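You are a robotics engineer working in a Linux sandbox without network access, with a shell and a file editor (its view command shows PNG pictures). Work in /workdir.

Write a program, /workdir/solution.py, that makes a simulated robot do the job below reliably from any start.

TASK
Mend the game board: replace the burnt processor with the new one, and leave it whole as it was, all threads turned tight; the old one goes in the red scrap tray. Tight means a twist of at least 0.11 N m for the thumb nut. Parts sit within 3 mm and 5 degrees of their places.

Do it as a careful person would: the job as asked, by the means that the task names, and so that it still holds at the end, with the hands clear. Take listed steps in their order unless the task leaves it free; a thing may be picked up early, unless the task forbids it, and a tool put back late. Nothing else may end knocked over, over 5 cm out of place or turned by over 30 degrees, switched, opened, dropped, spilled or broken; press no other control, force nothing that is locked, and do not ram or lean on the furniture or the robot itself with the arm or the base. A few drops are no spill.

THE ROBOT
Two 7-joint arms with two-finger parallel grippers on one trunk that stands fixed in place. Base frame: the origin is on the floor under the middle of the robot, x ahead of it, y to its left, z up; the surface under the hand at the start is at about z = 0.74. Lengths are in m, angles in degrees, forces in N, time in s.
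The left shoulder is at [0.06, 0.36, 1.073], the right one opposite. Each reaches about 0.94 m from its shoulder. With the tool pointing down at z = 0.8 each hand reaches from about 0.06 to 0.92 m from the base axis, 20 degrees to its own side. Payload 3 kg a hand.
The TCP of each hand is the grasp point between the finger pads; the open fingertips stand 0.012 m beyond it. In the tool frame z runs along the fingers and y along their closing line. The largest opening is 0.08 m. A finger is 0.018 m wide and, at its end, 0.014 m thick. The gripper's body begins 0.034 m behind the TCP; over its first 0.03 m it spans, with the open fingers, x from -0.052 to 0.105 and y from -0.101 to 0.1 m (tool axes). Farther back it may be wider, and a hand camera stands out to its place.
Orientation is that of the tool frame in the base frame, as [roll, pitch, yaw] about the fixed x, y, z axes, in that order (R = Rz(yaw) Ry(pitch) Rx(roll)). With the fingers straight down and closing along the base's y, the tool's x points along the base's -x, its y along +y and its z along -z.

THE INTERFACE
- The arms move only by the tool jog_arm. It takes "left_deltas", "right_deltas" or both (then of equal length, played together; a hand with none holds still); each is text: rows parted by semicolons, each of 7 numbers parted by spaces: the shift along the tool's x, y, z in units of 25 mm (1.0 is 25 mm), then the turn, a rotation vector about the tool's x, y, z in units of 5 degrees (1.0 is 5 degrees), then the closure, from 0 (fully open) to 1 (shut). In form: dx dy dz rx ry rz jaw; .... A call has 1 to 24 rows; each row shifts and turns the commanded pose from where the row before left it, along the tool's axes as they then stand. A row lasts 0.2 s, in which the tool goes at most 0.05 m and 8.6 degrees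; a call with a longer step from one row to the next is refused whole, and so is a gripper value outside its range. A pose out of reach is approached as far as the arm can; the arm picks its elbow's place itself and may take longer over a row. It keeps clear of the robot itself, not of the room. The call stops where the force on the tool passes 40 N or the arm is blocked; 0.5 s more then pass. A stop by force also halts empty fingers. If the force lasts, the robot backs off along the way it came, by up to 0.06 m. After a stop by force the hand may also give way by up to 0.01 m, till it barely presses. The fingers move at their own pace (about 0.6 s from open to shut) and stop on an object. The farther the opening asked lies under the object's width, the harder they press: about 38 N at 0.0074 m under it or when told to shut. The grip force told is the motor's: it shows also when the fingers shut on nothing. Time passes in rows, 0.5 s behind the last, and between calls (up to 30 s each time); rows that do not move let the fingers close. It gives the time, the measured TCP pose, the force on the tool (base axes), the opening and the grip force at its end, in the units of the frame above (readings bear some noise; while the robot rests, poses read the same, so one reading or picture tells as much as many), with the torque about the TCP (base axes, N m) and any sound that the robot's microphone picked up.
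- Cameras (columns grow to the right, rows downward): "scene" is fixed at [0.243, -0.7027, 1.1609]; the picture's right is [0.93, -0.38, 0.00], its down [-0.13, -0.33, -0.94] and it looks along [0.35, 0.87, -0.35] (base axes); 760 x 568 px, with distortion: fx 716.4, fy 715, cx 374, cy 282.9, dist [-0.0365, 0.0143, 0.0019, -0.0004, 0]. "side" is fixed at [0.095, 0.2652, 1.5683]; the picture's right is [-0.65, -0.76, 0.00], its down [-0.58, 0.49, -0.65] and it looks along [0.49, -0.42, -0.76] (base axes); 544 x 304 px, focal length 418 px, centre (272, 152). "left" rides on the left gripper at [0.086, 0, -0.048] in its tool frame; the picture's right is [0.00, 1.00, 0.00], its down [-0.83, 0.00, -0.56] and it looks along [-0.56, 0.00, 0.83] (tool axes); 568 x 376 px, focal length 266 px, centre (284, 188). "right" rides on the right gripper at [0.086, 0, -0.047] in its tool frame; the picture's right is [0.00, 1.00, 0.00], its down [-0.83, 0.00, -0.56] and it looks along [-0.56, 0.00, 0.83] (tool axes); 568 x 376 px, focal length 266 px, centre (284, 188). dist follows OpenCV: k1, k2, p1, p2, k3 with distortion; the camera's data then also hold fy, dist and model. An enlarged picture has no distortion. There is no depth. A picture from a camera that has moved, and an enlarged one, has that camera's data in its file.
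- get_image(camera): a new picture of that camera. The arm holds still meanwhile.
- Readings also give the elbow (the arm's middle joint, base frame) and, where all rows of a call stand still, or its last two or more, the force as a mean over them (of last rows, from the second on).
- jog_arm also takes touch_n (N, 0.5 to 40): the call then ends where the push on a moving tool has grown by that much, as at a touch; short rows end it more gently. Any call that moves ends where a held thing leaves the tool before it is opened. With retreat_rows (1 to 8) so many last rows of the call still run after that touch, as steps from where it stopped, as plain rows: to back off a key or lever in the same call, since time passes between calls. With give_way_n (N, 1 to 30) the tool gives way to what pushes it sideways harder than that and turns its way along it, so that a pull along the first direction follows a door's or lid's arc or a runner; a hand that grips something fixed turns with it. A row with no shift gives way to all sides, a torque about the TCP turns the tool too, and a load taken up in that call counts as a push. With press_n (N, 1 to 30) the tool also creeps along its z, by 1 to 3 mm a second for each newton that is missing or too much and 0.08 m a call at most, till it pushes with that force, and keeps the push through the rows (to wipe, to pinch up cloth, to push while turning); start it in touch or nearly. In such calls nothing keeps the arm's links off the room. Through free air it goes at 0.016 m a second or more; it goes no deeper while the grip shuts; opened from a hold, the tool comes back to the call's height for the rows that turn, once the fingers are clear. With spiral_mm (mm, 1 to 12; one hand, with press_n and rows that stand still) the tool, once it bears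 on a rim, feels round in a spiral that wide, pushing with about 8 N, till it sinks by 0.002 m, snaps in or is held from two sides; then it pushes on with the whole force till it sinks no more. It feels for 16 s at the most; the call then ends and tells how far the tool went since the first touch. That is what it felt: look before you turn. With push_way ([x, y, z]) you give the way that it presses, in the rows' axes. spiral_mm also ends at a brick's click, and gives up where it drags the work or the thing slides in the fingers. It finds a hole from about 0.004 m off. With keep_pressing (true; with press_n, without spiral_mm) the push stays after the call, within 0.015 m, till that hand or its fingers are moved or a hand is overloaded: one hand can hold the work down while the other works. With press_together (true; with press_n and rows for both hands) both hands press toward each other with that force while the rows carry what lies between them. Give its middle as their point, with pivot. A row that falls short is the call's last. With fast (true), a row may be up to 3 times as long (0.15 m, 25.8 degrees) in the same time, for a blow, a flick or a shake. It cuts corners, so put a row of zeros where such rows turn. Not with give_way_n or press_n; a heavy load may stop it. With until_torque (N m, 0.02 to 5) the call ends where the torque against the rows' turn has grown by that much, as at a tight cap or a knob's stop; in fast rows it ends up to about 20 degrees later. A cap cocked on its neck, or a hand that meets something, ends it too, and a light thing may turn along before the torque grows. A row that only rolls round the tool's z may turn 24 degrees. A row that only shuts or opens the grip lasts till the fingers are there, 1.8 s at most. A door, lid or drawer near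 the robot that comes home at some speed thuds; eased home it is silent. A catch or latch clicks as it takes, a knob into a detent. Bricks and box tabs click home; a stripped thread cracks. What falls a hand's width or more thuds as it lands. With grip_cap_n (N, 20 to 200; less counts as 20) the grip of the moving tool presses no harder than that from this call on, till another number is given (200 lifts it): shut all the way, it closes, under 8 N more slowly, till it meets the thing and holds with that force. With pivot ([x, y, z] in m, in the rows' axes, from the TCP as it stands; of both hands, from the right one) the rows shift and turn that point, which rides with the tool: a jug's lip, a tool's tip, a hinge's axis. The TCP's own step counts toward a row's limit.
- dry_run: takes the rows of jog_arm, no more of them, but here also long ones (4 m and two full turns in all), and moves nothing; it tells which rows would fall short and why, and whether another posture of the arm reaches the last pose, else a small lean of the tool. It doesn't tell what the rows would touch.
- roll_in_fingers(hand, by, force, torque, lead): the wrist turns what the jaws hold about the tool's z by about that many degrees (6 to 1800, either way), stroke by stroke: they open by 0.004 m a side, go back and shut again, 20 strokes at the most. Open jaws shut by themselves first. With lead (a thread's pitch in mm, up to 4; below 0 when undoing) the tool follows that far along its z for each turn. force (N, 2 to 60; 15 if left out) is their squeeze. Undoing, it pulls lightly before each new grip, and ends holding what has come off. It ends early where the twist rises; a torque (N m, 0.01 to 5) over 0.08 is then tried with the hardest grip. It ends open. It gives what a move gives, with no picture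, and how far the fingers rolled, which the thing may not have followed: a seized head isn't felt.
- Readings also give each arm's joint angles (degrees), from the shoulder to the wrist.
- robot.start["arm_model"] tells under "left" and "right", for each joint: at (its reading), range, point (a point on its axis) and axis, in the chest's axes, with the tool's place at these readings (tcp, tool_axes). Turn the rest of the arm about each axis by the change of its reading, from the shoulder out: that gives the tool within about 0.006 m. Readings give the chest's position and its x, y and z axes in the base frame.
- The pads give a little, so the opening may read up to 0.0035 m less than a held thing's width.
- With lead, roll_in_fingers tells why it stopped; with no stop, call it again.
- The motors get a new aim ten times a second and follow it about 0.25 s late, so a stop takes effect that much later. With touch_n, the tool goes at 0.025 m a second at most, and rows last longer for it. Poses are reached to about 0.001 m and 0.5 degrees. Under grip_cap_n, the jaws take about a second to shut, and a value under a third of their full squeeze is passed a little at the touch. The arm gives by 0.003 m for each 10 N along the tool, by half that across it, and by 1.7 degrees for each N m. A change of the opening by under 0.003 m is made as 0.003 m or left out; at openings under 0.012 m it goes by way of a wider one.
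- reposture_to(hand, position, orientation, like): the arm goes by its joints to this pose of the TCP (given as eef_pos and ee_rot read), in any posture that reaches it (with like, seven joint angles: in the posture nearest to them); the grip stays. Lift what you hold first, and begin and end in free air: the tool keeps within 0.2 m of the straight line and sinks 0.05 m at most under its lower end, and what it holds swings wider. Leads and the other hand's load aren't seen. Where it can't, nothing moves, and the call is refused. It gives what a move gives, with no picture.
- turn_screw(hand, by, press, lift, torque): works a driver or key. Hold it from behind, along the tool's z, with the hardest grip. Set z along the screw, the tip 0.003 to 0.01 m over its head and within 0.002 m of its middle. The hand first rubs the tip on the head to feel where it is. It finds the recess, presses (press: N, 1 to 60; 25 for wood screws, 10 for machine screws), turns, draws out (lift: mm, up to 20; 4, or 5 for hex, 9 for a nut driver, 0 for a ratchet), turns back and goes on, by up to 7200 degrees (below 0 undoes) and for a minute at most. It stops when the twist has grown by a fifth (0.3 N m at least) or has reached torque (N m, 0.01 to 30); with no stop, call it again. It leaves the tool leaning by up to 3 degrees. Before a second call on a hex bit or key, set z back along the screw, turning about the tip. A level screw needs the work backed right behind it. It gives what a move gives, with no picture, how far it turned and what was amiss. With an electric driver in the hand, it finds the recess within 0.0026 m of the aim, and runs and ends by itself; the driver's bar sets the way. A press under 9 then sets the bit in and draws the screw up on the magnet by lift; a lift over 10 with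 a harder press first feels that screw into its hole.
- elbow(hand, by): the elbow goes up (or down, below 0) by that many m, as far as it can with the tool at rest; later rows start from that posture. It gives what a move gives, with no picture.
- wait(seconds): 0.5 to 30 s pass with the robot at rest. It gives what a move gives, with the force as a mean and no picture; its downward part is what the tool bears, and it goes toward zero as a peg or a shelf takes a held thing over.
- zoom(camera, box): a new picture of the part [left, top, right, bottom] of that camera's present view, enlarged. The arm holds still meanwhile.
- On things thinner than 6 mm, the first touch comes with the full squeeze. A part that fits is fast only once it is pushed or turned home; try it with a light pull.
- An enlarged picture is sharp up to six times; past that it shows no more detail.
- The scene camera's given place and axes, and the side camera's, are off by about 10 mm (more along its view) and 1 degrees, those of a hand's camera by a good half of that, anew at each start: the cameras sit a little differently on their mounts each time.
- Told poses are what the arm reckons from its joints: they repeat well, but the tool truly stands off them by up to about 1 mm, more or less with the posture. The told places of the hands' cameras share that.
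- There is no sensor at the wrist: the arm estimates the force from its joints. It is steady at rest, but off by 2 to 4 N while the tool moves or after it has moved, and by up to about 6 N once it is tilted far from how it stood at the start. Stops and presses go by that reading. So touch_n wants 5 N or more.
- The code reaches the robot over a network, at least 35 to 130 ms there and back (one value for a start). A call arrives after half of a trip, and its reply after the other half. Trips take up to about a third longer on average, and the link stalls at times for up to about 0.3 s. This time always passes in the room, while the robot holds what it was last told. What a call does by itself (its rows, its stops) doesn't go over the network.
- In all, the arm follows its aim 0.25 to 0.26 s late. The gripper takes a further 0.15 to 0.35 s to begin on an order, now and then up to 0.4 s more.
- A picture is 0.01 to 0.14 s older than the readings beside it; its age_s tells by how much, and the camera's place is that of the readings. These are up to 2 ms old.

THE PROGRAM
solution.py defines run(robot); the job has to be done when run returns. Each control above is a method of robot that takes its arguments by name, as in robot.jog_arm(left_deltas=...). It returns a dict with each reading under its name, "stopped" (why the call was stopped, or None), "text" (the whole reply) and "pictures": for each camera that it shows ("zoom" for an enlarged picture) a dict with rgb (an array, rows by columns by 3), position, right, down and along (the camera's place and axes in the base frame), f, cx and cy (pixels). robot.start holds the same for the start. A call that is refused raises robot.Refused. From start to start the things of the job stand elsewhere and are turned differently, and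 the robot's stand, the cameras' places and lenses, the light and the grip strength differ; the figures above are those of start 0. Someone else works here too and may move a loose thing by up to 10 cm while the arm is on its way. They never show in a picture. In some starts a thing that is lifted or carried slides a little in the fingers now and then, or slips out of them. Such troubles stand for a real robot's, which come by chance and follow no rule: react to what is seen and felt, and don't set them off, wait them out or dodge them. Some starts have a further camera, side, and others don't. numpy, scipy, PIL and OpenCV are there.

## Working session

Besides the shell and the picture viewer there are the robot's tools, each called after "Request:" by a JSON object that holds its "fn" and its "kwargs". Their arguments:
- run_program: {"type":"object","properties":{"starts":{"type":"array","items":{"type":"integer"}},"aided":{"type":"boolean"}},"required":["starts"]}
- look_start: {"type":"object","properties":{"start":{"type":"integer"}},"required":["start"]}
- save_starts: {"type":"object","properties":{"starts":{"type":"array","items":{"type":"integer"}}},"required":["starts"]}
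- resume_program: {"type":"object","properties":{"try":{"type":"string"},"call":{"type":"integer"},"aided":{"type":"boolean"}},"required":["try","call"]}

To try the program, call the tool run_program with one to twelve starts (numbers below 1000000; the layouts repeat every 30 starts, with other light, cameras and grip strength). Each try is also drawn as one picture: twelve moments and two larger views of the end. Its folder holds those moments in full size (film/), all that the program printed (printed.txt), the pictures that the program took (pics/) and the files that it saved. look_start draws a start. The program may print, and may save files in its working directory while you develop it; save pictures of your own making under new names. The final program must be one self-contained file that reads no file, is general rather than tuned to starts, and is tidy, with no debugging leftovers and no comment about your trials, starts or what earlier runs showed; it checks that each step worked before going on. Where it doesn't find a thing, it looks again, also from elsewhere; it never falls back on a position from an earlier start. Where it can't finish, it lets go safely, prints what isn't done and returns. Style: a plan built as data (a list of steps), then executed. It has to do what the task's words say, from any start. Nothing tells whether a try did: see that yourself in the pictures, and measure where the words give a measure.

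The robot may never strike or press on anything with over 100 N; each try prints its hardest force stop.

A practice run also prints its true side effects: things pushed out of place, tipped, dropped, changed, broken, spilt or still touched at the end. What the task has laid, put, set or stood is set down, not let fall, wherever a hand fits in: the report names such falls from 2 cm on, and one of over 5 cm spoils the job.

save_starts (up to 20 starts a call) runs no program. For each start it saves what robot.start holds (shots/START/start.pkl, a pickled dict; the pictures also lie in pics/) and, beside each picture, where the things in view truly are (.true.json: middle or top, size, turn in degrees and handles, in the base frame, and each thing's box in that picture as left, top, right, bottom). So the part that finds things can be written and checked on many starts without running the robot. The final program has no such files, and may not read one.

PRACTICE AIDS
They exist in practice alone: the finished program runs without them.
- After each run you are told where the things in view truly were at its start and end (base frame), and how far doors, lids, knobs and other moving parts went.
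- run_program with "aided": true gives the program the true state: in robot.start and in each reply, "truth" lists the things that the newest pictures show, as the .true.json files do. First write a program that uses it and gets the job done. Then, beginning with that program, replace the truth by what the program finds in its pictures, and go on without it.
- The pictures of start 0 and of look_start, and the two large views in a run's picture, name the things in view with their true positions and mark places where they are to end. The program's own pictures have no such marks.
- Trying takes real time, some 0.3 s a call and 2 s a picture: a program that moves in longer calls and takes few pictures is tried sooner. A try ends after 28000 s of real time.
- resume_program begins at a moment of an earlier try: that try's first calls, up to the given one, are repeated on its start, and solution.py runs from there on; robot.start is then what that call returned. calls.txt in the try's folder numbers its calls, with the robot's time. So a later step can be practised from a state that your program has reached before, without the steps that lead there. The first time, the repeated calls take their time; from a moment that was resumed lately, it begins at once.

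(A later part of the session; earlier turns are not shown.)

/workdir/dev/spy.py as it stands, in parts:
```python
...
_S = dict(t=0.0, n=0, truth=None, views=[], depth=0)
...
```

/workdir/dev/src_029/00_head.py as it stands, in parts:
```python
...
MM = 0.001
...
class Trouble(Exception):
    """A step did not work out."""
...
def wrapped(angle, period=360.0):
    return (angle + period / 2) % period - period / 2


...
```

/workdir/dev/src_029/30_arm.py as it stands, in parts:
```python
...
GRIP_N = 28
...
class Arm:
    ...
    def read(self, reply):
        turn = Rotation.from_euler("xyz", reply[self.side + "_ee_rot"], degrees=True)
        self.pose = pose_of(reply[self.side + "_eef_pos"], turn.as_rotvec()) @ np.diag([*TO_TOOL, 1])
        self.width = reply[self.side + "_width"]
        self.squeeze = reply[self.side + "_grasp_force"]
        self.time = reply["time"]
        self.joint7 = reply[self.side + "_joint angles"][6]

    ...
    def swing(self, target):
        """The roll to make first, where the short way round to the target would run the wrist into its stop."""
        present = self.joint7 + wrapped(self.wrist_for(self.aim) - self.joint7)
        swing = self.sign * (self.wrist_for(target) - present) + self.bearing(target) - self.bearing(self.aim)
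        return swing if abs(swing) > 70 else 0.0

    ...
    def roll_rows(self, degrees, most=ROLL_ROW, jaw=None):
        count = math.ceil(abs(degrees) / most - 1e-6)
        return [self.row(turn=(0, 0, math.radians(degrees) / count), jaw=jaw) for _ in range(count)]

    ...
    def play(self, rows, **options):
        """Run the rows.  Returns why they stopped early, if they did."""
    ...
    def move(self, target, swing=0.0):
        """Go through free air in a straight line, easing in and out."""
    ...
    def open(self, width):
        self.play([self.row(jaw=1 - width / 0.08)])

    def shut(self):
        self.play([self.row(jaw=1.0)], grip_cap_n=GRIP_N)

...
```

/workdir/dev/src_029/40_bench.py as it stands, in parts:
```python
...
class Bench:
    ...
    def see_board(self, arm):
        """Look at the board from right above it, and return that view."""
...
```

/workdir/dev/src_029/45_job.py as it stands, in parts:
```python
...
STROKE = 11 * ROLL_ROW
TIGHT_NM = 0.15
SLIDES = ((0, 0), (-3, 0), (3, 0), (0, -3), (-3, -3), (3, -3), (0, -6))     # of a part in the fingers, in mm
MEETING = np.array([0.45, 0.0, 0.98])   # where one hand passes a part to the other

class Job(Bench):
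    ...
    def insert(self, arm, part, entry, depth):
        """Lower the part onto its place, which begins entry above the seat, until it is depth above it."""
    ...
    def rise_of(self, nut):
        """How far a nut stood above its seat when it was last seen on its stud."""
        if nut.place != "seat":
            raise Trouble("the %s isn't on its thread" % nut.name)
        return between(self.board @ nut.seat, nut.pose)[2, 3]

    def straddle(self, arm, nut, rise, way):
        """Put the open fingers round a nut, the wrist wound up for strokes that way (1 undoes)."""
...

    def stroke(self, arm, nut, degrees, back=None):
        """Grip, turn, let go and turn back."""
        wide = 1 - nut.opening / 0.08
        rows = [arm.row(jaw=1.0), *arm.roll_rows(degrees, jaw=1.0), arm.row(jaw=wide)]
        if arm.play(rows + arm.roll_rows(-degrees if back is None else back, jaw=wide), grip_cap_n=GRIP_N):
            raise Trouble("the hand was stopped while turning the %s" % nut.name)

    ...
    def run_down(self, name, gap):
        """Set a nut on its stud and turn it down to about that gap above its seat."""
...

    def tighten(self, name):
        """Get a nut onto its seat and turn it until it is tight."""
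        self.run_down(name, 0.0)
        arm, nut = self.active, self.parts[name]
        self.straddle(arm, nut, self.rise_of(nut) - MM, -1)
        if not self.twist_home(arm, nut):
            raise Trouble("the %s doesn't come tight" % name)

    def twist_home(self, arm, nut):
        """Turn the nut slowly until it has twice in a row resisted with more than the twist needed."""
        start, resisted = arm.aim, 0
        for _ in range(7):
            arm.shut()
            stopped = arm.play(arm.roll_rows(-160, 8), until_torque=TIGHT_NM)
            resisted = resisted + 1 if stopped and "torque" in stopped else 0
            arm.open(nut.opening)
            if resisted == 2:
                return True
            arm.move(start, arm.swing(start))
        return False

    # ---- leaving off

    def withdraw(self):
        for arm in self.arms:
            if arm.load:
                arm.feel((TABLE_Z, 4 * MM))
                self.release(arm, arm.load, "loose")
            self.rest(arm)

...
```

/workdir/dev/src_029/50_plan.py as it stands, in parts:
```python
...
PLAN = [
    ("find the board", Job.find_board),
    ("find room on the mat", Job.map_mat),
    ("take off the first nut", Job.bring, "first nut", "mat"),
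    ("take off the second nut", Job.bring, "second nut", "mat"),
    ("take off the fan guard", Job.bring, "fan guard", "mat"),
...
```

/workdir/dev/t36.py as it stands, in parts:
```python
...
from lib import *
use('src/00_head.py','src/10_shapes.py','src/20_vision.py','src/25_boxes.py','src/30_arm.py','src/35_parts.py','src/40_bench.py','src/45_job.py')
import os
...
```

```bash
cd /workdir; python3 - <<'EOF'
p='src/45_job.py'; s=open(p).read()
s=s.replace('''TIGHT_NM = 0.15
''','''TIGHT_NM = 0.15
FIRM_N = 36                 # grip for the last stroke on a nut
''')
s=s.replace('def stroke(self, arm, nut, degrees, back=None):','def stroke(self, arm, nut, degrees, back=None, grip=GRIP_N):')
s=s.replace('jaw=wide), grip_cap_n=GRIP_N):','jaw=wide), grip_cap_n=grip):')
old=s[s.index('    def tighten(self, name):'):s.index('    # ---- leaving off')]
new='''    def tighten(self, name):
        """Get a nut onto its seat and turn it tight.

        A stop by torque lets the wrist spring back with the nut, so the last stroke is one in which the fingers slip.
        """
        self.run_down(name, 0.0)
        arm, nut = self.active, self.parts[name]
        self.straddle(arm, nut, self.rise_of(nut) - MM, -1)
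        self.twist_home(arm, nut)
        self.stroke(arm, nut, -STROKE, back=0, grip=FIRM_N)

    def twist_home(self, arm, nut):
        """Turn the nut slowly until it has twice in a row resisted with more than the twist needed."""
        start, resisted = arm.aim, 0
        for _ in range(7):
            arm.shut()
            stopped = arm.play(arm.roll_rows(-160, 8), until_torque=TIGHT_NM)
            resisted = resisted + 1 if stopped and "torque" in stopped else 0
            arm.open(nut.opening)
            arm.move(start, arm.swing(start))
            if resisted == 2:
                return
        raise Trouble("the %s doesn't come tight" % nut.name)

'''
s=s.replace(old,new)
open(p,'w').write(s)
EOF
cat > dev/probe_tight.py <<'EOF'


# ======================= development only: measure the nuts' tightness after the job
def _yaw(job, arm, nut):
    job.robot.get_image(camera=arm.side)
    tr = _S["truth"]; tr = tr["things"] if isinstance(tr, dict) else tr
    at = (job.board @ nut.seat)[:2, 3]
    t = min((t for t in tr if t["name"] == "thumb nut"), key=lambda t: math.dist(t["centre"][:2], at))
    b = [t["yaw"] for t in tr if t["name"] == "game board"][0]
    return t["yaw"] - b if math.dist(t["centre"][:2], at) < 0.01 else math.nan
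_stroke, _gain = Job.stroke, []
def _watched(self, arm, nut, degrees, back=None, grip=GRIP_N):
    y = _yaw(self, arm, nut) if grip == FIRM_N else None
    _stroke(self, arm, nut, degrees, back, grip)
    if y is not None: _gain.append("%s %+.0f" % (nut.name[0], wrapped(_yaw(self, arm, nut) - y)))
Job.stroke = _watched
def _probe(job):
    arm, out = job.active, []
    for name in ("first nut", "second nut"):
        nut = job.parts[name]; job.see_board(arm)
        job.straddle(arm, nut, 0.0, -1); start = arm.aim; y0 = _yaw(job, arm, nut)
        r = job.robot.roll_in_fingers(hand=arm.side, by=180, lead=0.7, force=20, torque=0.2); arm.read(r); arm.aim = arm.pose
        arm.open(nut.opening); arm.move(start, arm.swing(start)); y1 = _yaw(job, arm, nut)
        _stroke(job, arm, nut, -STROKE, 0, 200); y2 = _yaw(job, arm, nut)
        out.append("%s: at .2 Nm %+.0f (%s), hardest grip %+.0f" % (name, wrapped(y1 - y0), "reached" if "torque asked" in r["text"] else r["text"][-80:], wrapped(y2 - y0)))
    print("last strokes gained", ", ".join(_gain), "|", "; ".join(out))
PLAN.insert(len(PLAN) - 1, ("probe", _probe))
EOF
./build.sh dev dev/probe_tight.py
```

```text
1860 solution.py
```

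Request:
{"fn": "run_program", "kwargs": {"starts": [246,259,182,105,243,244], "aided": true}}

```text
start 246: the program ran to its end; ended at 1029 s after 668 calls; force stops 0; side effects: none; picture: runs/033_start246/film.png
truly, at the start (base frame, m): game board middle [0.634, 0.035, 0.776], turned -98.0 degrees; heat sink middle [0.636, 0.055, 0.775], turned -98.0 degrees; cooling fan middle [0.636, 0.055, 0.792], turned -98.0 degrees; fan guard middle [0.636, 0.055, 0.803], turned -98.0 degrees; new processor middle [0.602, -0.282, 0.756], turned -95.0 degrees; thumb nut middle [0.619, 0.077, 0.811], turned -98.0 degrees; thumb nut middle [0.653, 0.032, 0.811], turned -98.0 degrees; game scrap top [0.612, 0.268, 0.744], turned -102.0 degrees; pink spares tray middle [0.602, -0.282, 0.755], turned -95.0 degrees; red scrap tray middle [0.612, 0.268, 0.755], turned -102.0 degrees; game board leaflet middle [0.892, -0.012, 0.873], turned -76.0 degrees; yellow cloth middle [0.639, 0.487, 0.756], its own corners [[0.615, 0.555, 0.741], [0.564, 0.472, 0.741], [0.694, 0.367, 0.741], [0.734, 0.545, 0.741]], 34% lying open; orange t-shirt middle [0.649, -0.53, 0.77], its own corners (two of the hem, then the upper outer ends) [[0.571, -0.509, 0.742], [0.638, -0.559, 0.745], [0.636, -0.615, 0.741], [0.593, -0.441, 0.741]], the middle of its top edge [0.746, -0.555, 0.749], 18% lying open
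truly, at the end (base frame, m): game board middle [0.631, 0.034, 0.776], turned -97.0 degrees; heat sink middle [0.633, 0.054, 0.775], turned -97.0 degrees; cooling fan middle [0.633, 0.054, 0.792], turned -97.0 degrees; fan guard middle [0.633, 0.054, 0.802], turned -97.0 degrees; new processor middle [0.633, 0.054, 0.761], turned -97.0 degrees; thumb nut middle [0.615, 0.076, 0.811], turned -108.0 degrees; thumb nut middle [0.65, 0.032, 0.811], turned -70.0 degrees; burnt processor middle [0.613, 0.268, 0.748], turned -102.0 degrees; game scrap top [0.612, 0.268, 0.744], turned -102.0 degrees; orange t-shirt middle [0.649, -0.53, 0.77], its own corners (two of the hem, then the upper outer ends) [[0.571, -0.509, 0.742], [0.638, -0.559, 0.745], [0.636, -0.615, 0.741], [0.593, -0.441, 0.741]], the middle of its top edge [0.746, -0.555, 0.749], 18% lying open; yellow cloth middle [0.639, 0.487, 0.756], its own corners [[0.615, 0.555, 0.741], [0.564, 0.472, 0.741], [0.694, 0.367, 0.741], [0.734, 0.545, 0.741]], 34% lying open; teal handheld middle [0.57, 0.66, 0.749], turned 0.0 degrees; pink spares tray middle [0.602, -0.282, 0.755], turned -95.0 degrees; red scrap tray middle [0.612, 0.268, 0.755], turned -102.0 degrees; brown mailer right inner wall middle [0.426, 0.72, 0.741], turned to 0.0 degrees (shut 90.0, open 0.0); brown mailer right wall top middle [0.426, 0.752, 0.741], turned to 0.0 degrees (shut 90.0, open 0.0)
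truly, parts that move: brown mailer right inner wall turns from 90 (shut) to 0 (open) degrees: 0 at the start, 0 to 0 on the way, 0 at the end; brown mailer right wall top turns from 90 (shut) to 0 (open) degrees: 0 at the start, 0 to 0 on the way, 0 at the end; brown mailer right back ear turns from 90 (shut) to 0 (open) degrees: 0 at the start, 0 to 0 on the way, 0 at the end; brown mailer right lid wing turns from 90 (shut) to 0 (open) degrees: 0 at the start, 0 to 0 on the way, 0 at the end
  trouble: the first nut slipped out of the hand
  trouble: the grip missed the first nut
last strokes gained s -12, f +0, s +0 | first nut: at .2 Nm +2 (reached), hardest grip +0; second nut: at .2 Nm -1 (0, 0.0, 0.0], [0.0, 1.0, 0.0], [0.0, 0.0, 1.0]]
fingers rolled: 180.0
strokes: 2), hardest grip -5
The board is mended.
sim time 1029, calls 668

start 259: the program ran to its end; ended at 960 s after 595 calls; force stops 0; side effects: none; picture: runs/033_start259/film.png
truly, at the start (base frame, m): game board middle [0.661, -0.08, 0.776], turned -68.0 degrees; heat sink middle [0.654, -0.061, 0.775], turned -68.0 degrees; cooling fan middle [0.653, -0.061, 0.792], turned -68.0 degrees; fan guard middle [0.653, -0.061, 0.803], turned -68.0 degrees; new processor middle [0.744, -0.309, 0.756], turned -84.0 degrees; thumb nut middle [0.628, -0.05, 0.811], turned -68.0 degrees; thumb nut middle [0.68, -0.073, 0.811], turned -68.0 degrees; burnt processor middle [0.654, -0.061, 0.761], turned -68.0 degrees; game scrap top [0.771, 0.215, 0.744], turned -81.0 degrees; pink spares tray middle [0.744, -0.309, 0.755], turned -84.0 degrees; red scrap tray middle [0.771, 0.215, 0.755], turned -81.0 degrees
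truly, at the end (base frame, m): game board middle [0.661, -0.079, 0.776], turned -69.0 degrees; heat sink middle [0.653, -0.06, 0.775], turned -67.0 degrees; cooling fan middle [0.653, -0.06, 0.792], turned -68.0 degrees; fan guard middle [0.653, -0.06, 0.802], turned -68.0 degrees; new processor middle [0.653, -0.06, 0.761], turned -68.0 degrees; thumb nut middle [0.627, -0.049, 0.811], turned 7.0 degrees; thumb nut middle [0.679, -0.072, 0.811], turned -157.0 degrees; burnt processor middle [0.772, 0.213, 0.748], turned -78.0 degrees; game scrap top [0.771, 0.215, 0.744], turned -81.0 degrees; teal handheld middle [0.72, 0.61, 0.749], turned 0.0 degrees; orange t-shirt middle [0.799, -0.58, 0.77], its own corners (two of the hem, then the upper outer ends) [[0.721, -0.559, 0.742], [0.788, -0.609, 0.745], [0.786, -0.665, 0.741], [0.743, -0.491, 0.741]], the middle of its top edge [0.896, -0.605, 0.749], 18% lying open; yellow cloth middle [0.789, 0.437, 0.756], its own corners [[0.765, 0.505, 0.741], [0.714, 0.422, 0.741], [0.844, 0.317, 0.741], [0.884, 0.495, 0.741]], 34% lying open; pink spares tray middle [0.744, -0.309, 0.755], turned -84.0 degrees; red scrap tray middle [0.771, 0.215, 0.755], turned -81.0 degrees
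truly, parts that move: brown mailer right inner wall turns from 90 (shut) to 0 (open) degrees: 0 at the start, 0 to 0 on the way, 0 at the end
last strokes gained s -67, f +0, s +0 | first nut: at .2 Nm +0 (0, 0.0, 0.0], [0.0, 1.0, 0.0], [0.0, 0.0, 1.0]]
fingers rolled: 180.0
strokes: 3), hardest grip +0; second nut: at .2 Nm -1 (0, 0.0, 0.0], [0.0, 1.0, 0.0], [0.0, 0.0, 1.0]]
fingers rolled: 180.0
strokes: 2), hardest grip -1
The board is mended.
sim time 960, calls 595

start 182: the program ran to its end; ended at 315 s after 174 calls; force stops 0; side effects: game sink is still touched; picture: runs/033_start182/film.png
truly, at the start (base frame, m): game board middle [0.517, 0.113, 0.776], turned -56.0 degrees; heat sink middle [0.506, 0.129, 0.775], turned -56.0 degrees; cooling fan middle [0.506, 0.129, 0.792], turned -56.0 degrees; fan guard middle [0.506, 0.129, 0.803], turned -56.0 degrees; new processor middle [0.548, -0.216, 0.756], turned -111.0 degrees; thumb nut middle [0.478, 0.135, 0.811], turned -56.0 degrees; thumb nut middle [0.534, 0.124, 0.811], turned -56.0 degrees; burnt processor middle [0.506, 0.129, 0.761], turned -56.0 degrees; game scrap top [0.565, 0.336, 0.744], turned -100.0 degrees; red scrap tray middle [0.565, 0.336, 0.755], turned -100.0 degrees; pink spares tray middle [0.548, -0.216, 0.755], turned -111.0 degrees; yellow cloth middle [0.589, 0.537, 0.756], its own corners [[0.565, 0.605, 0.741], [0.514, 0.522, 0.741], [0.644, 0.417, 0.741], [0.684, 0.595, 0.741]], 34% lying open; game board leaflet middle [0.837, 0.139, 0.873], turned -86.0 degrees
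truly, at the end (base frame, m): game board middle [0.517, 0.113, 0.776], turned -56.0 degrees; heat sink middle [0.47, -0.067, 0.824], turned -57.0 degrees; cooling fan middle [0.406, 0.269, 0.747], turned -56.0 degrees; fan guard middle [0.326, 0.118, 0.743], turned -56.0 degrees; new processor middle [0.548, -0.216, 0.756], turned -111.0 degrees; thumb nut middle [0.366, 0.049, 0.745], turned -79.0 degrees; thumb nut middle [0.416, -0.012, 0.745], turned -79.0 degrees; burnt processor middle [0.506, 0.129, 0.761], turned -56.0 degrees; game scrap top [0.565, 0.336, 0.744], turned -100.0 degrees; pink spares tray middle [0.548, -0.216, 0.755], turned -111.0 degrees; orange t-shirt middle [0.599, -0.48, 0.77], its own corners (two of the hem, then the upper outer ends) [[0.521, -0.459, 0.742], [0.588, -0.509, 0.745], [0.586, -0.565, 0.741], [0.543, -0.391, 0.741]], the middle of its top edge [0.696, -0.505, 0.749], 18% lying open; game board leaflet middle [0.837, 0.139, 0.873], turned -86.0 degrees; red scrap tray middle [0.565, 0.336, 0.755], turned -100.0 degrees
  trouble: a pose is out of the left arm's reach
  trouble: a pose is out of the left arm's reach
  trouble: a pose is out of the left arm's reach
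  trouble: a pose is out of the left arm's reach
  trouble: a pose is out of the left arm's reach
Not done: take off the heat sink; put the burnt processor in the scrap tray; put in the new processor; put on the heat sink; put on the fan; put on the fan guard; run the first nut down loosely, which keeps the cooler level; screw the second nut tight; screw the first nut tight; make sure that the second nut is still tight; probe; take the hands away
sim time 316, calls 174

start 105: the program ran to its end; ended at 905 s after 552 calls; force stops 0; side effects: none; picture: runs/033_start105/film.png
truly, at the start (base frame, m): game board middle [0.729, 0.084, 0.776], turned -79.0 degrees; heat sink middle [0.726, 0.104, 0.775], turned -79.0 degrees; cooling fan middle [0.725, 0.104, 0.792], turned -79.0 degrees; fan guard middle [0.725, 0.104, 0.803], turned -79.0 degrees; new processor middle [0.707, -0.226, 0.756], turned -62.0 degrees; thumb nut middle [0.702, 0.12, 0.811], turned -79.0 degrees; thumb nut middle [0.749, 0.088, 0.811], turned -79.0 degrees; burnt processor middle [0.726, 0.104, 0.761], turned -79.0 degrees; game scrap top [0.722, 0.294, 0.744], turned -62.0 degrees; pink spares tray middle [0.707, -0.226, 0.755], turned -62.0 degrees; red scrap tray middle [0.722, 0.294, 0.755], turned -62.0 degrees; game board leaflet middle [0.952, -0.078, 0.873], turned -86.0 degrees; orange t-shirt middle [0.749, -0.48, 0.77], its own corners (two of the hem, then the upper outer ends) [[0.671, -0.459, 0.742], [0.738, -0.509, 0.745], [0.736, -0.565, 0.741], [0.693, -0.391, 0.741]], the middle of its top edge [0.846, -0.505, 0.749], 18% lying open; yellow cloth middle [0.739, 0.537, 0.756], its own corners [[0.715, 0.605, 0.741], [0.664, 0.522, 0.741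], [0.794, 0.417, 0.741], [0.834, 0.595, 0.741]], 34% lying open
truly, at the end (base frame, m): game board middle [0.727, 0.086, 0.776], turned -79.0 degrees; heat sink middle [0.724, 0.105, 0.775], turned -79.0 degrees; cooling fan middle [0.724, 0.106, 0.792], turned -79.0 degrees; fan guard middle [0.723, 0.106, 0.802], turned -78.0 degrees; new processor middle [0.723, 0.106, 0.761], turned -79.0 degrees; thumb nut middle [0.7, 0.121, 0.811], turned 123.0 degrees; thumb nut middle [0.747, 0.09, 0.811], turned 175.0 degrees; burnt processor middle [0.723, 0.293, 0.748], turned -65.0 degrees; game scrap top [0.722, 0.294, 0.744], turned -62.0 degrees; orange t-shirt middle [0.749, -0.48, 0.77], its own corners (two of the hem, then the upper outer ends) [[0.671, -0.459, 0.742], [0.738, -0.509, 0.745], [0.736, -0.565, 0.741], [0.693, -0.391, 0.741]], the middle of its top edge [0.846, -0.505, 0.749], 18% lying open; yellow cloth middle [0.739, 0.537, 0.756], its own corners [[0.715, 0.605, 0.741], [0.664, 0.522, 0.741], [0.794, 0.417, 0.741], [0.834, 0.595, 0.741]], 34% lying open; teal handheld middle [0.67, 0.71, 0.749], turned 0.0 degrees; brown mailer right inner wall middle [0.526, 0.77, 0.741], turned to 0.0 degrees (shut 90.0, open 0.0); red scrap tray middle [0.722, 0.294, 0.755], turned -62.0 degrees; brown mailer right outer wall middle [0.526, 0.835, 0.741], turned to -0.0 degrees (shut 90.0, open 0.0); pink spares tray middle [0.707, -0.226, 0.755], turned -62.0 degrees
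truly, parts that move: brown mailer right inner wall turns from 90 (shut) to 0 (open) degrees: 0 at the start, 0 to 0 on the way, 0 at the end; brown mailer right outer wall turns from 90 (shut) to 0 (open) degrees: -0 at the start, -0 to -0 on the way, -0 at the end; brown mailer right back ear turns from 90 (shut) to 0 (open) degrees: 0 at the start, 0 to 0 on the way, 0 at the end; brown mailer right front ear turns from 90 (shut) to 0 (open) degrees: -0 at the start, -0 to -0 on the way, -0 at the end
last strokes gained s -40, f +1, s -1 | first nut: at .2 Nm +0 (0, 0.0, 0.0], [0.0, 1.0, 0.0], [0.0, 0.0, 1.0]]
fingers rolled: 180.0
strokes: 2), hardest grip +0; second nut: at .2 Nm +0 (reached), hardest grip -2
The board is mended.
sim time 904, calls 552

start 243: the program ran to its end; ended at 960 s after 616 calls; force stops 0; side effects: none; picture: runs/033_start243/film.png
truly, at the start (base frame, m): game board middle [0.687, 0.075, 0.776], turned -108.0 degrees; heat sink middle [0.693, 0.094, 0.775], turned -108.0 degrees; cooling fan middle [0.693, 0.094, 0.792], turned -108.0 degrees; fan guard middle [0.693, 0.094, 0.803], turned -108.0 degrees; new processor middle [0.759, -0.267, 0.756], turned -108.0 degrees; thumb nut middle [0.68, 0.119, 0.811], turned -108.0 degrees; thumb nut middle [0.706, 0.069, 0.811], turned -108.0 degrees; burnt processor middle [0.693, 0.094, 0.761], turned -108.0 degrees; game scrap top [0.741, 0.287, 0.744], turned -85.0 degrees; red scrap tray middle [0.741, 0.287, 0.755], turned -85.0 degrees; pink spares tray middle [0.759, -0.267, 0.755], turned -108.0 degrees
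truly, at the end (base frame, m): game board middle [0.685, 0.075, 0.776], turned -108.0 degrees; heat sink middle [0.691, 0.094, 0.775], turned -108.0 degrees; cooling fan middle [0.692, 0.094, 0.792], turned -108.0 degrees; fan guard middle [0.692, 0.094, 0.802], turned -107.0 degrees; new processor middle [0.692, 0.094, 0.761], turned -108.0 degrees; thumb nut middle [0.679, 0.119, 0.811], turned -164.0 degrees; thumb nut middle [0.705, 0.069, 0.811], turned 3.0 degrees; burnt processor middle [0.742, 0.286, 0.748], turned -84.0 degrees; game scrap top [0.741, 0.287, 0.744], turned -85.0 degrees; orange t-shirt middle [0.799, -0.53, 0.77], its own corners (two of the hem, then the upper outer ends) [[0.721, -0.509, 0.742], [0.788, -0.559, 0.745], [0.786, -0.615, 0.741], [0.743, -0.441, 0.741]], the middle of its top edge [0.896, -0.555, 0.749], 18% lying open; yellow cloth middle [0.789, 0.487, 0.756], its own corners [[0.765, 0.555, 0.741], [0.714, 0.472, 0.741], [0.844, 0.367, 0.741], [0.884, 0.545, 0.741]], 34% lying open; red scrap tray middle [0.741, 0.287, 0.755], turned -85.0 degrees; pink spares tray middle [0.759, -0.267, 0.755], turned -108.0 degrees
truly, parts that move: brown mailer right inner wall turns from 90 (shut) to 0 (open) degrees: 0 at the start, 0 to 0 on the way, 0 at the end; brown mailer right wall top turns from 90 (shut) to 0 (open) degrees: 0 at the start, 0 to 0 on the way, 0 at the end; brown mailer right outer wall turns from 90 (shut) to 0 (open) degrees: -0 at the start, -0 to -0 on the way, -0 at the end
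  trouble: the grip missed the second nut
last strokes gained s -23, f -3, s -1 | first nut: at .2 Nm +0 (0, 0.0, 0.0], [0.0, 1.0, 0.0], [0.0, 0.0, 1.0]]
fingers rolled: 180.0
strokes: 2), hardest grip +0; second nut: at .2 Nm -1 (0, 0.0, 0.0], [0.0, 1.0, 0.0], [0.0, 0.0, 1.0]]
fingers rolled: 180.0
strokes: 3), hardest grip -11
The board is mended.
sim time 960, calls 616

start 244: the program ran to its end; ended at 941 s after 595 calls; force stops 0; side effects: none; picture: runs/033_start244/film.png
truly, at the start (base frame, m): game board middle [0.556, 0.015, 0.776], turned -124.0 degrees; heat sink middle [0.567, 0.032, 0.775], turned -124.0 degrees; cooling fan middle [0.567, 0.032, 0.792], turned -124.0 degrees; fan guard middle [0.567, 0.032, 0.803], turned -124.0 degrees; new processor middle [0.598, -0.192, 0.756], turned -90.0 degrees; thumb nut middle [0.562, 0.06, 0.811], turned -124.0 degrees; thumb nut middle [0.572, 0.004, 0.811], turned -124.0 degrees; burnt processor middle [0.567, 0.032, 0.761], turned -124.0 degrees; game scrap top [0.605, 0.272, 0.744], turned -118.0 degrees; pink spares tray middle [0.598, -0.192, 0.755], turned -90.0 degrees; red scrap tray middle [0.605, 0.272, 0.755], turned -118.0 degrees; orange t-shirt middle [0.648, -0.48, 0.77], its own corners (two of the hem, then the upper outer ends) [[0.571, -0.46, 0.742], [0.638, -0.509, 0.745], [0.636, -0.566, 0.741], [0.593, -0.391, 0.741]], the middle of its top edge [0.746, -0.505, 0.749], 18% lying open; yellow cloth middle [0.64, 0.536, 0.756], its own corners [[0.615, 0.605, 0.741], [0.564, 0.522, 0.741], [0.694, 0.417, 0.741], [0.734, 0.595, 0.741]], 34% lying open
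truly, at the end (base frame, m): game board middle [0.555, 0.016, 0.776], turned -124.0 degrees; heat sink middle [0.566, 0.033, 0.775], turned -124.0 degrees; cooling fan middle [0.566, 0.033, 0.792], turned -124.0 degrees; fan guard middle [0.567, 0.032, 0.802], turned -124.0 degrees; new processor middle [0.566, 0.033, 0.761], turned -124.0 degrees; thumb nut middle [0.561, 0.06, 0.811], turned 52.0 degrees; thumb nut middle [0.572, 0.005, 0.811], turned -138.0 degrees; burnt processor middle [0.608, 0.273, 0.748], turned -121.0 degrees; game scrap top [0.605, 0.272, 0.744], turned -118.0 degrees; orange t-shirt middle [0.648, -0.48, 0.77], its own corners (two of the hem, then the upper outer ends) [[0.571, -0.46, 0.742], [0.638, -0.509, 0.745], [0.636, -0.566, 0.741], [0.593, -0.391, 0.741]], the middle of its top edge [0.746, -0.505, 0.749], 18% lying open; yellow cloth middle [0.64, 0.536, 0.756], its own corners [[0.615, 0.605, 0.741], [0.564, 0.522, 0.741], [0.694, 0.417, 0.741], [0.734, 0.595, 0.741]], 34% lying open; teal handheld middle [0.57, 0.71, 0.749], turned 0.0 degrees; red scrap tray middle [0.605, 0.272, 0.755], turned -118.0 degrees; brown mailer right inner wall middle [0.426, 0.769, 0.741], turned to 0.0 degrees (shut 90.0, open 0.0); brown mailer right wall top middle [0.426, 0.802, 0.741], turned to 0.0 degrees (shut 90.0, open 0.0); pink spares tray middle [0.598, -0.192, 0.755], turned -90.0 degrees
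truly, parts that move: brown mailer right inner wall turns from 90 (shut) to 0 (open) degrees: 0 at the start, 0 to 0 on the way, 0 at the end; brown mailer right wall top turns from 90 (shut) to 0 (open) degrees: 0 at the start, 0 to 0 on the way, 0 at the end; brown mailer right back ear turns from 90 (shut) to 0 (open) degrees: 0 at the start, 0 to 0 on the way, 0 at the end
  trouble: the grip missed the fan guard
last strokes gained s -37, f +0, s -1 | first nut: at .2 Nm +0 (0, 0.0, 0.0], [0.0, 1.0, 0.0], [0.0, 0.0, 1.0]]
fingers rolled: 180.0
strokes: 3), hardest grip +0; second nut: at .2 Nm +0 (0, 0.0, 0.0], [0.0, 1.0, 0.0], [0.0, 0.0, 1.0]]
fingers rolled: 180.0
strokes: 4), hardest grip -1
The board is mended.
sim time 941, calls 595
```

```bash
cd /workdir; ls; wc -l src/*; cat dev/lg.sh; ls runs 2>/dev/null | tail -20
```

```text
__pycache__
build.sh
dev
pics
runs
shots
solution.py
src
start0
summ.py
   91 src/00_head.py
  191 src/10_shapes.py
  304 src/20_vision.py
   53 src/25_boxes.py
  230 src/30_arm.py
  117 src/35_parts.py
  321 src/40_bench.py
  350 src/45_job.py
   62 src/50_plan.py
 1719 total
#!/bin/sh
# lg.sh run from_time to_time [width] : compact log
awk -v a=$2 -v b=$3 '$1+0>=a && $1+0<=b' /workdir/runs/$1/log.txt | grep -v "TRUTH \(game\|yellow\|orange\|pink\|red\|teal\|brown\|large\|button\)\|fit BOARD\|track_board\|find BOARD\|see_board\| feel \| settle \|rise_of\|   text: " | sed 's/   */  /g; s/the commanded pose.*//; s/{.touch_n.: /{t/; s/{.grip_cap_n.: 28}/cap/; s/jog_ //; s/\[0\.0.*\]$//; s/ M-*0\.[0-9]*//' | cut -c1-${4:-150}
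029_start229
029_start231
029_start233
029_start235
029_start237
029_start238
030_start243
030_start246
030_start254
030_start259
031_start246
031_start259
032_start246
032_start259
033_start105
033_start182
033_start243
033_start244
033_start246
033_start259
```

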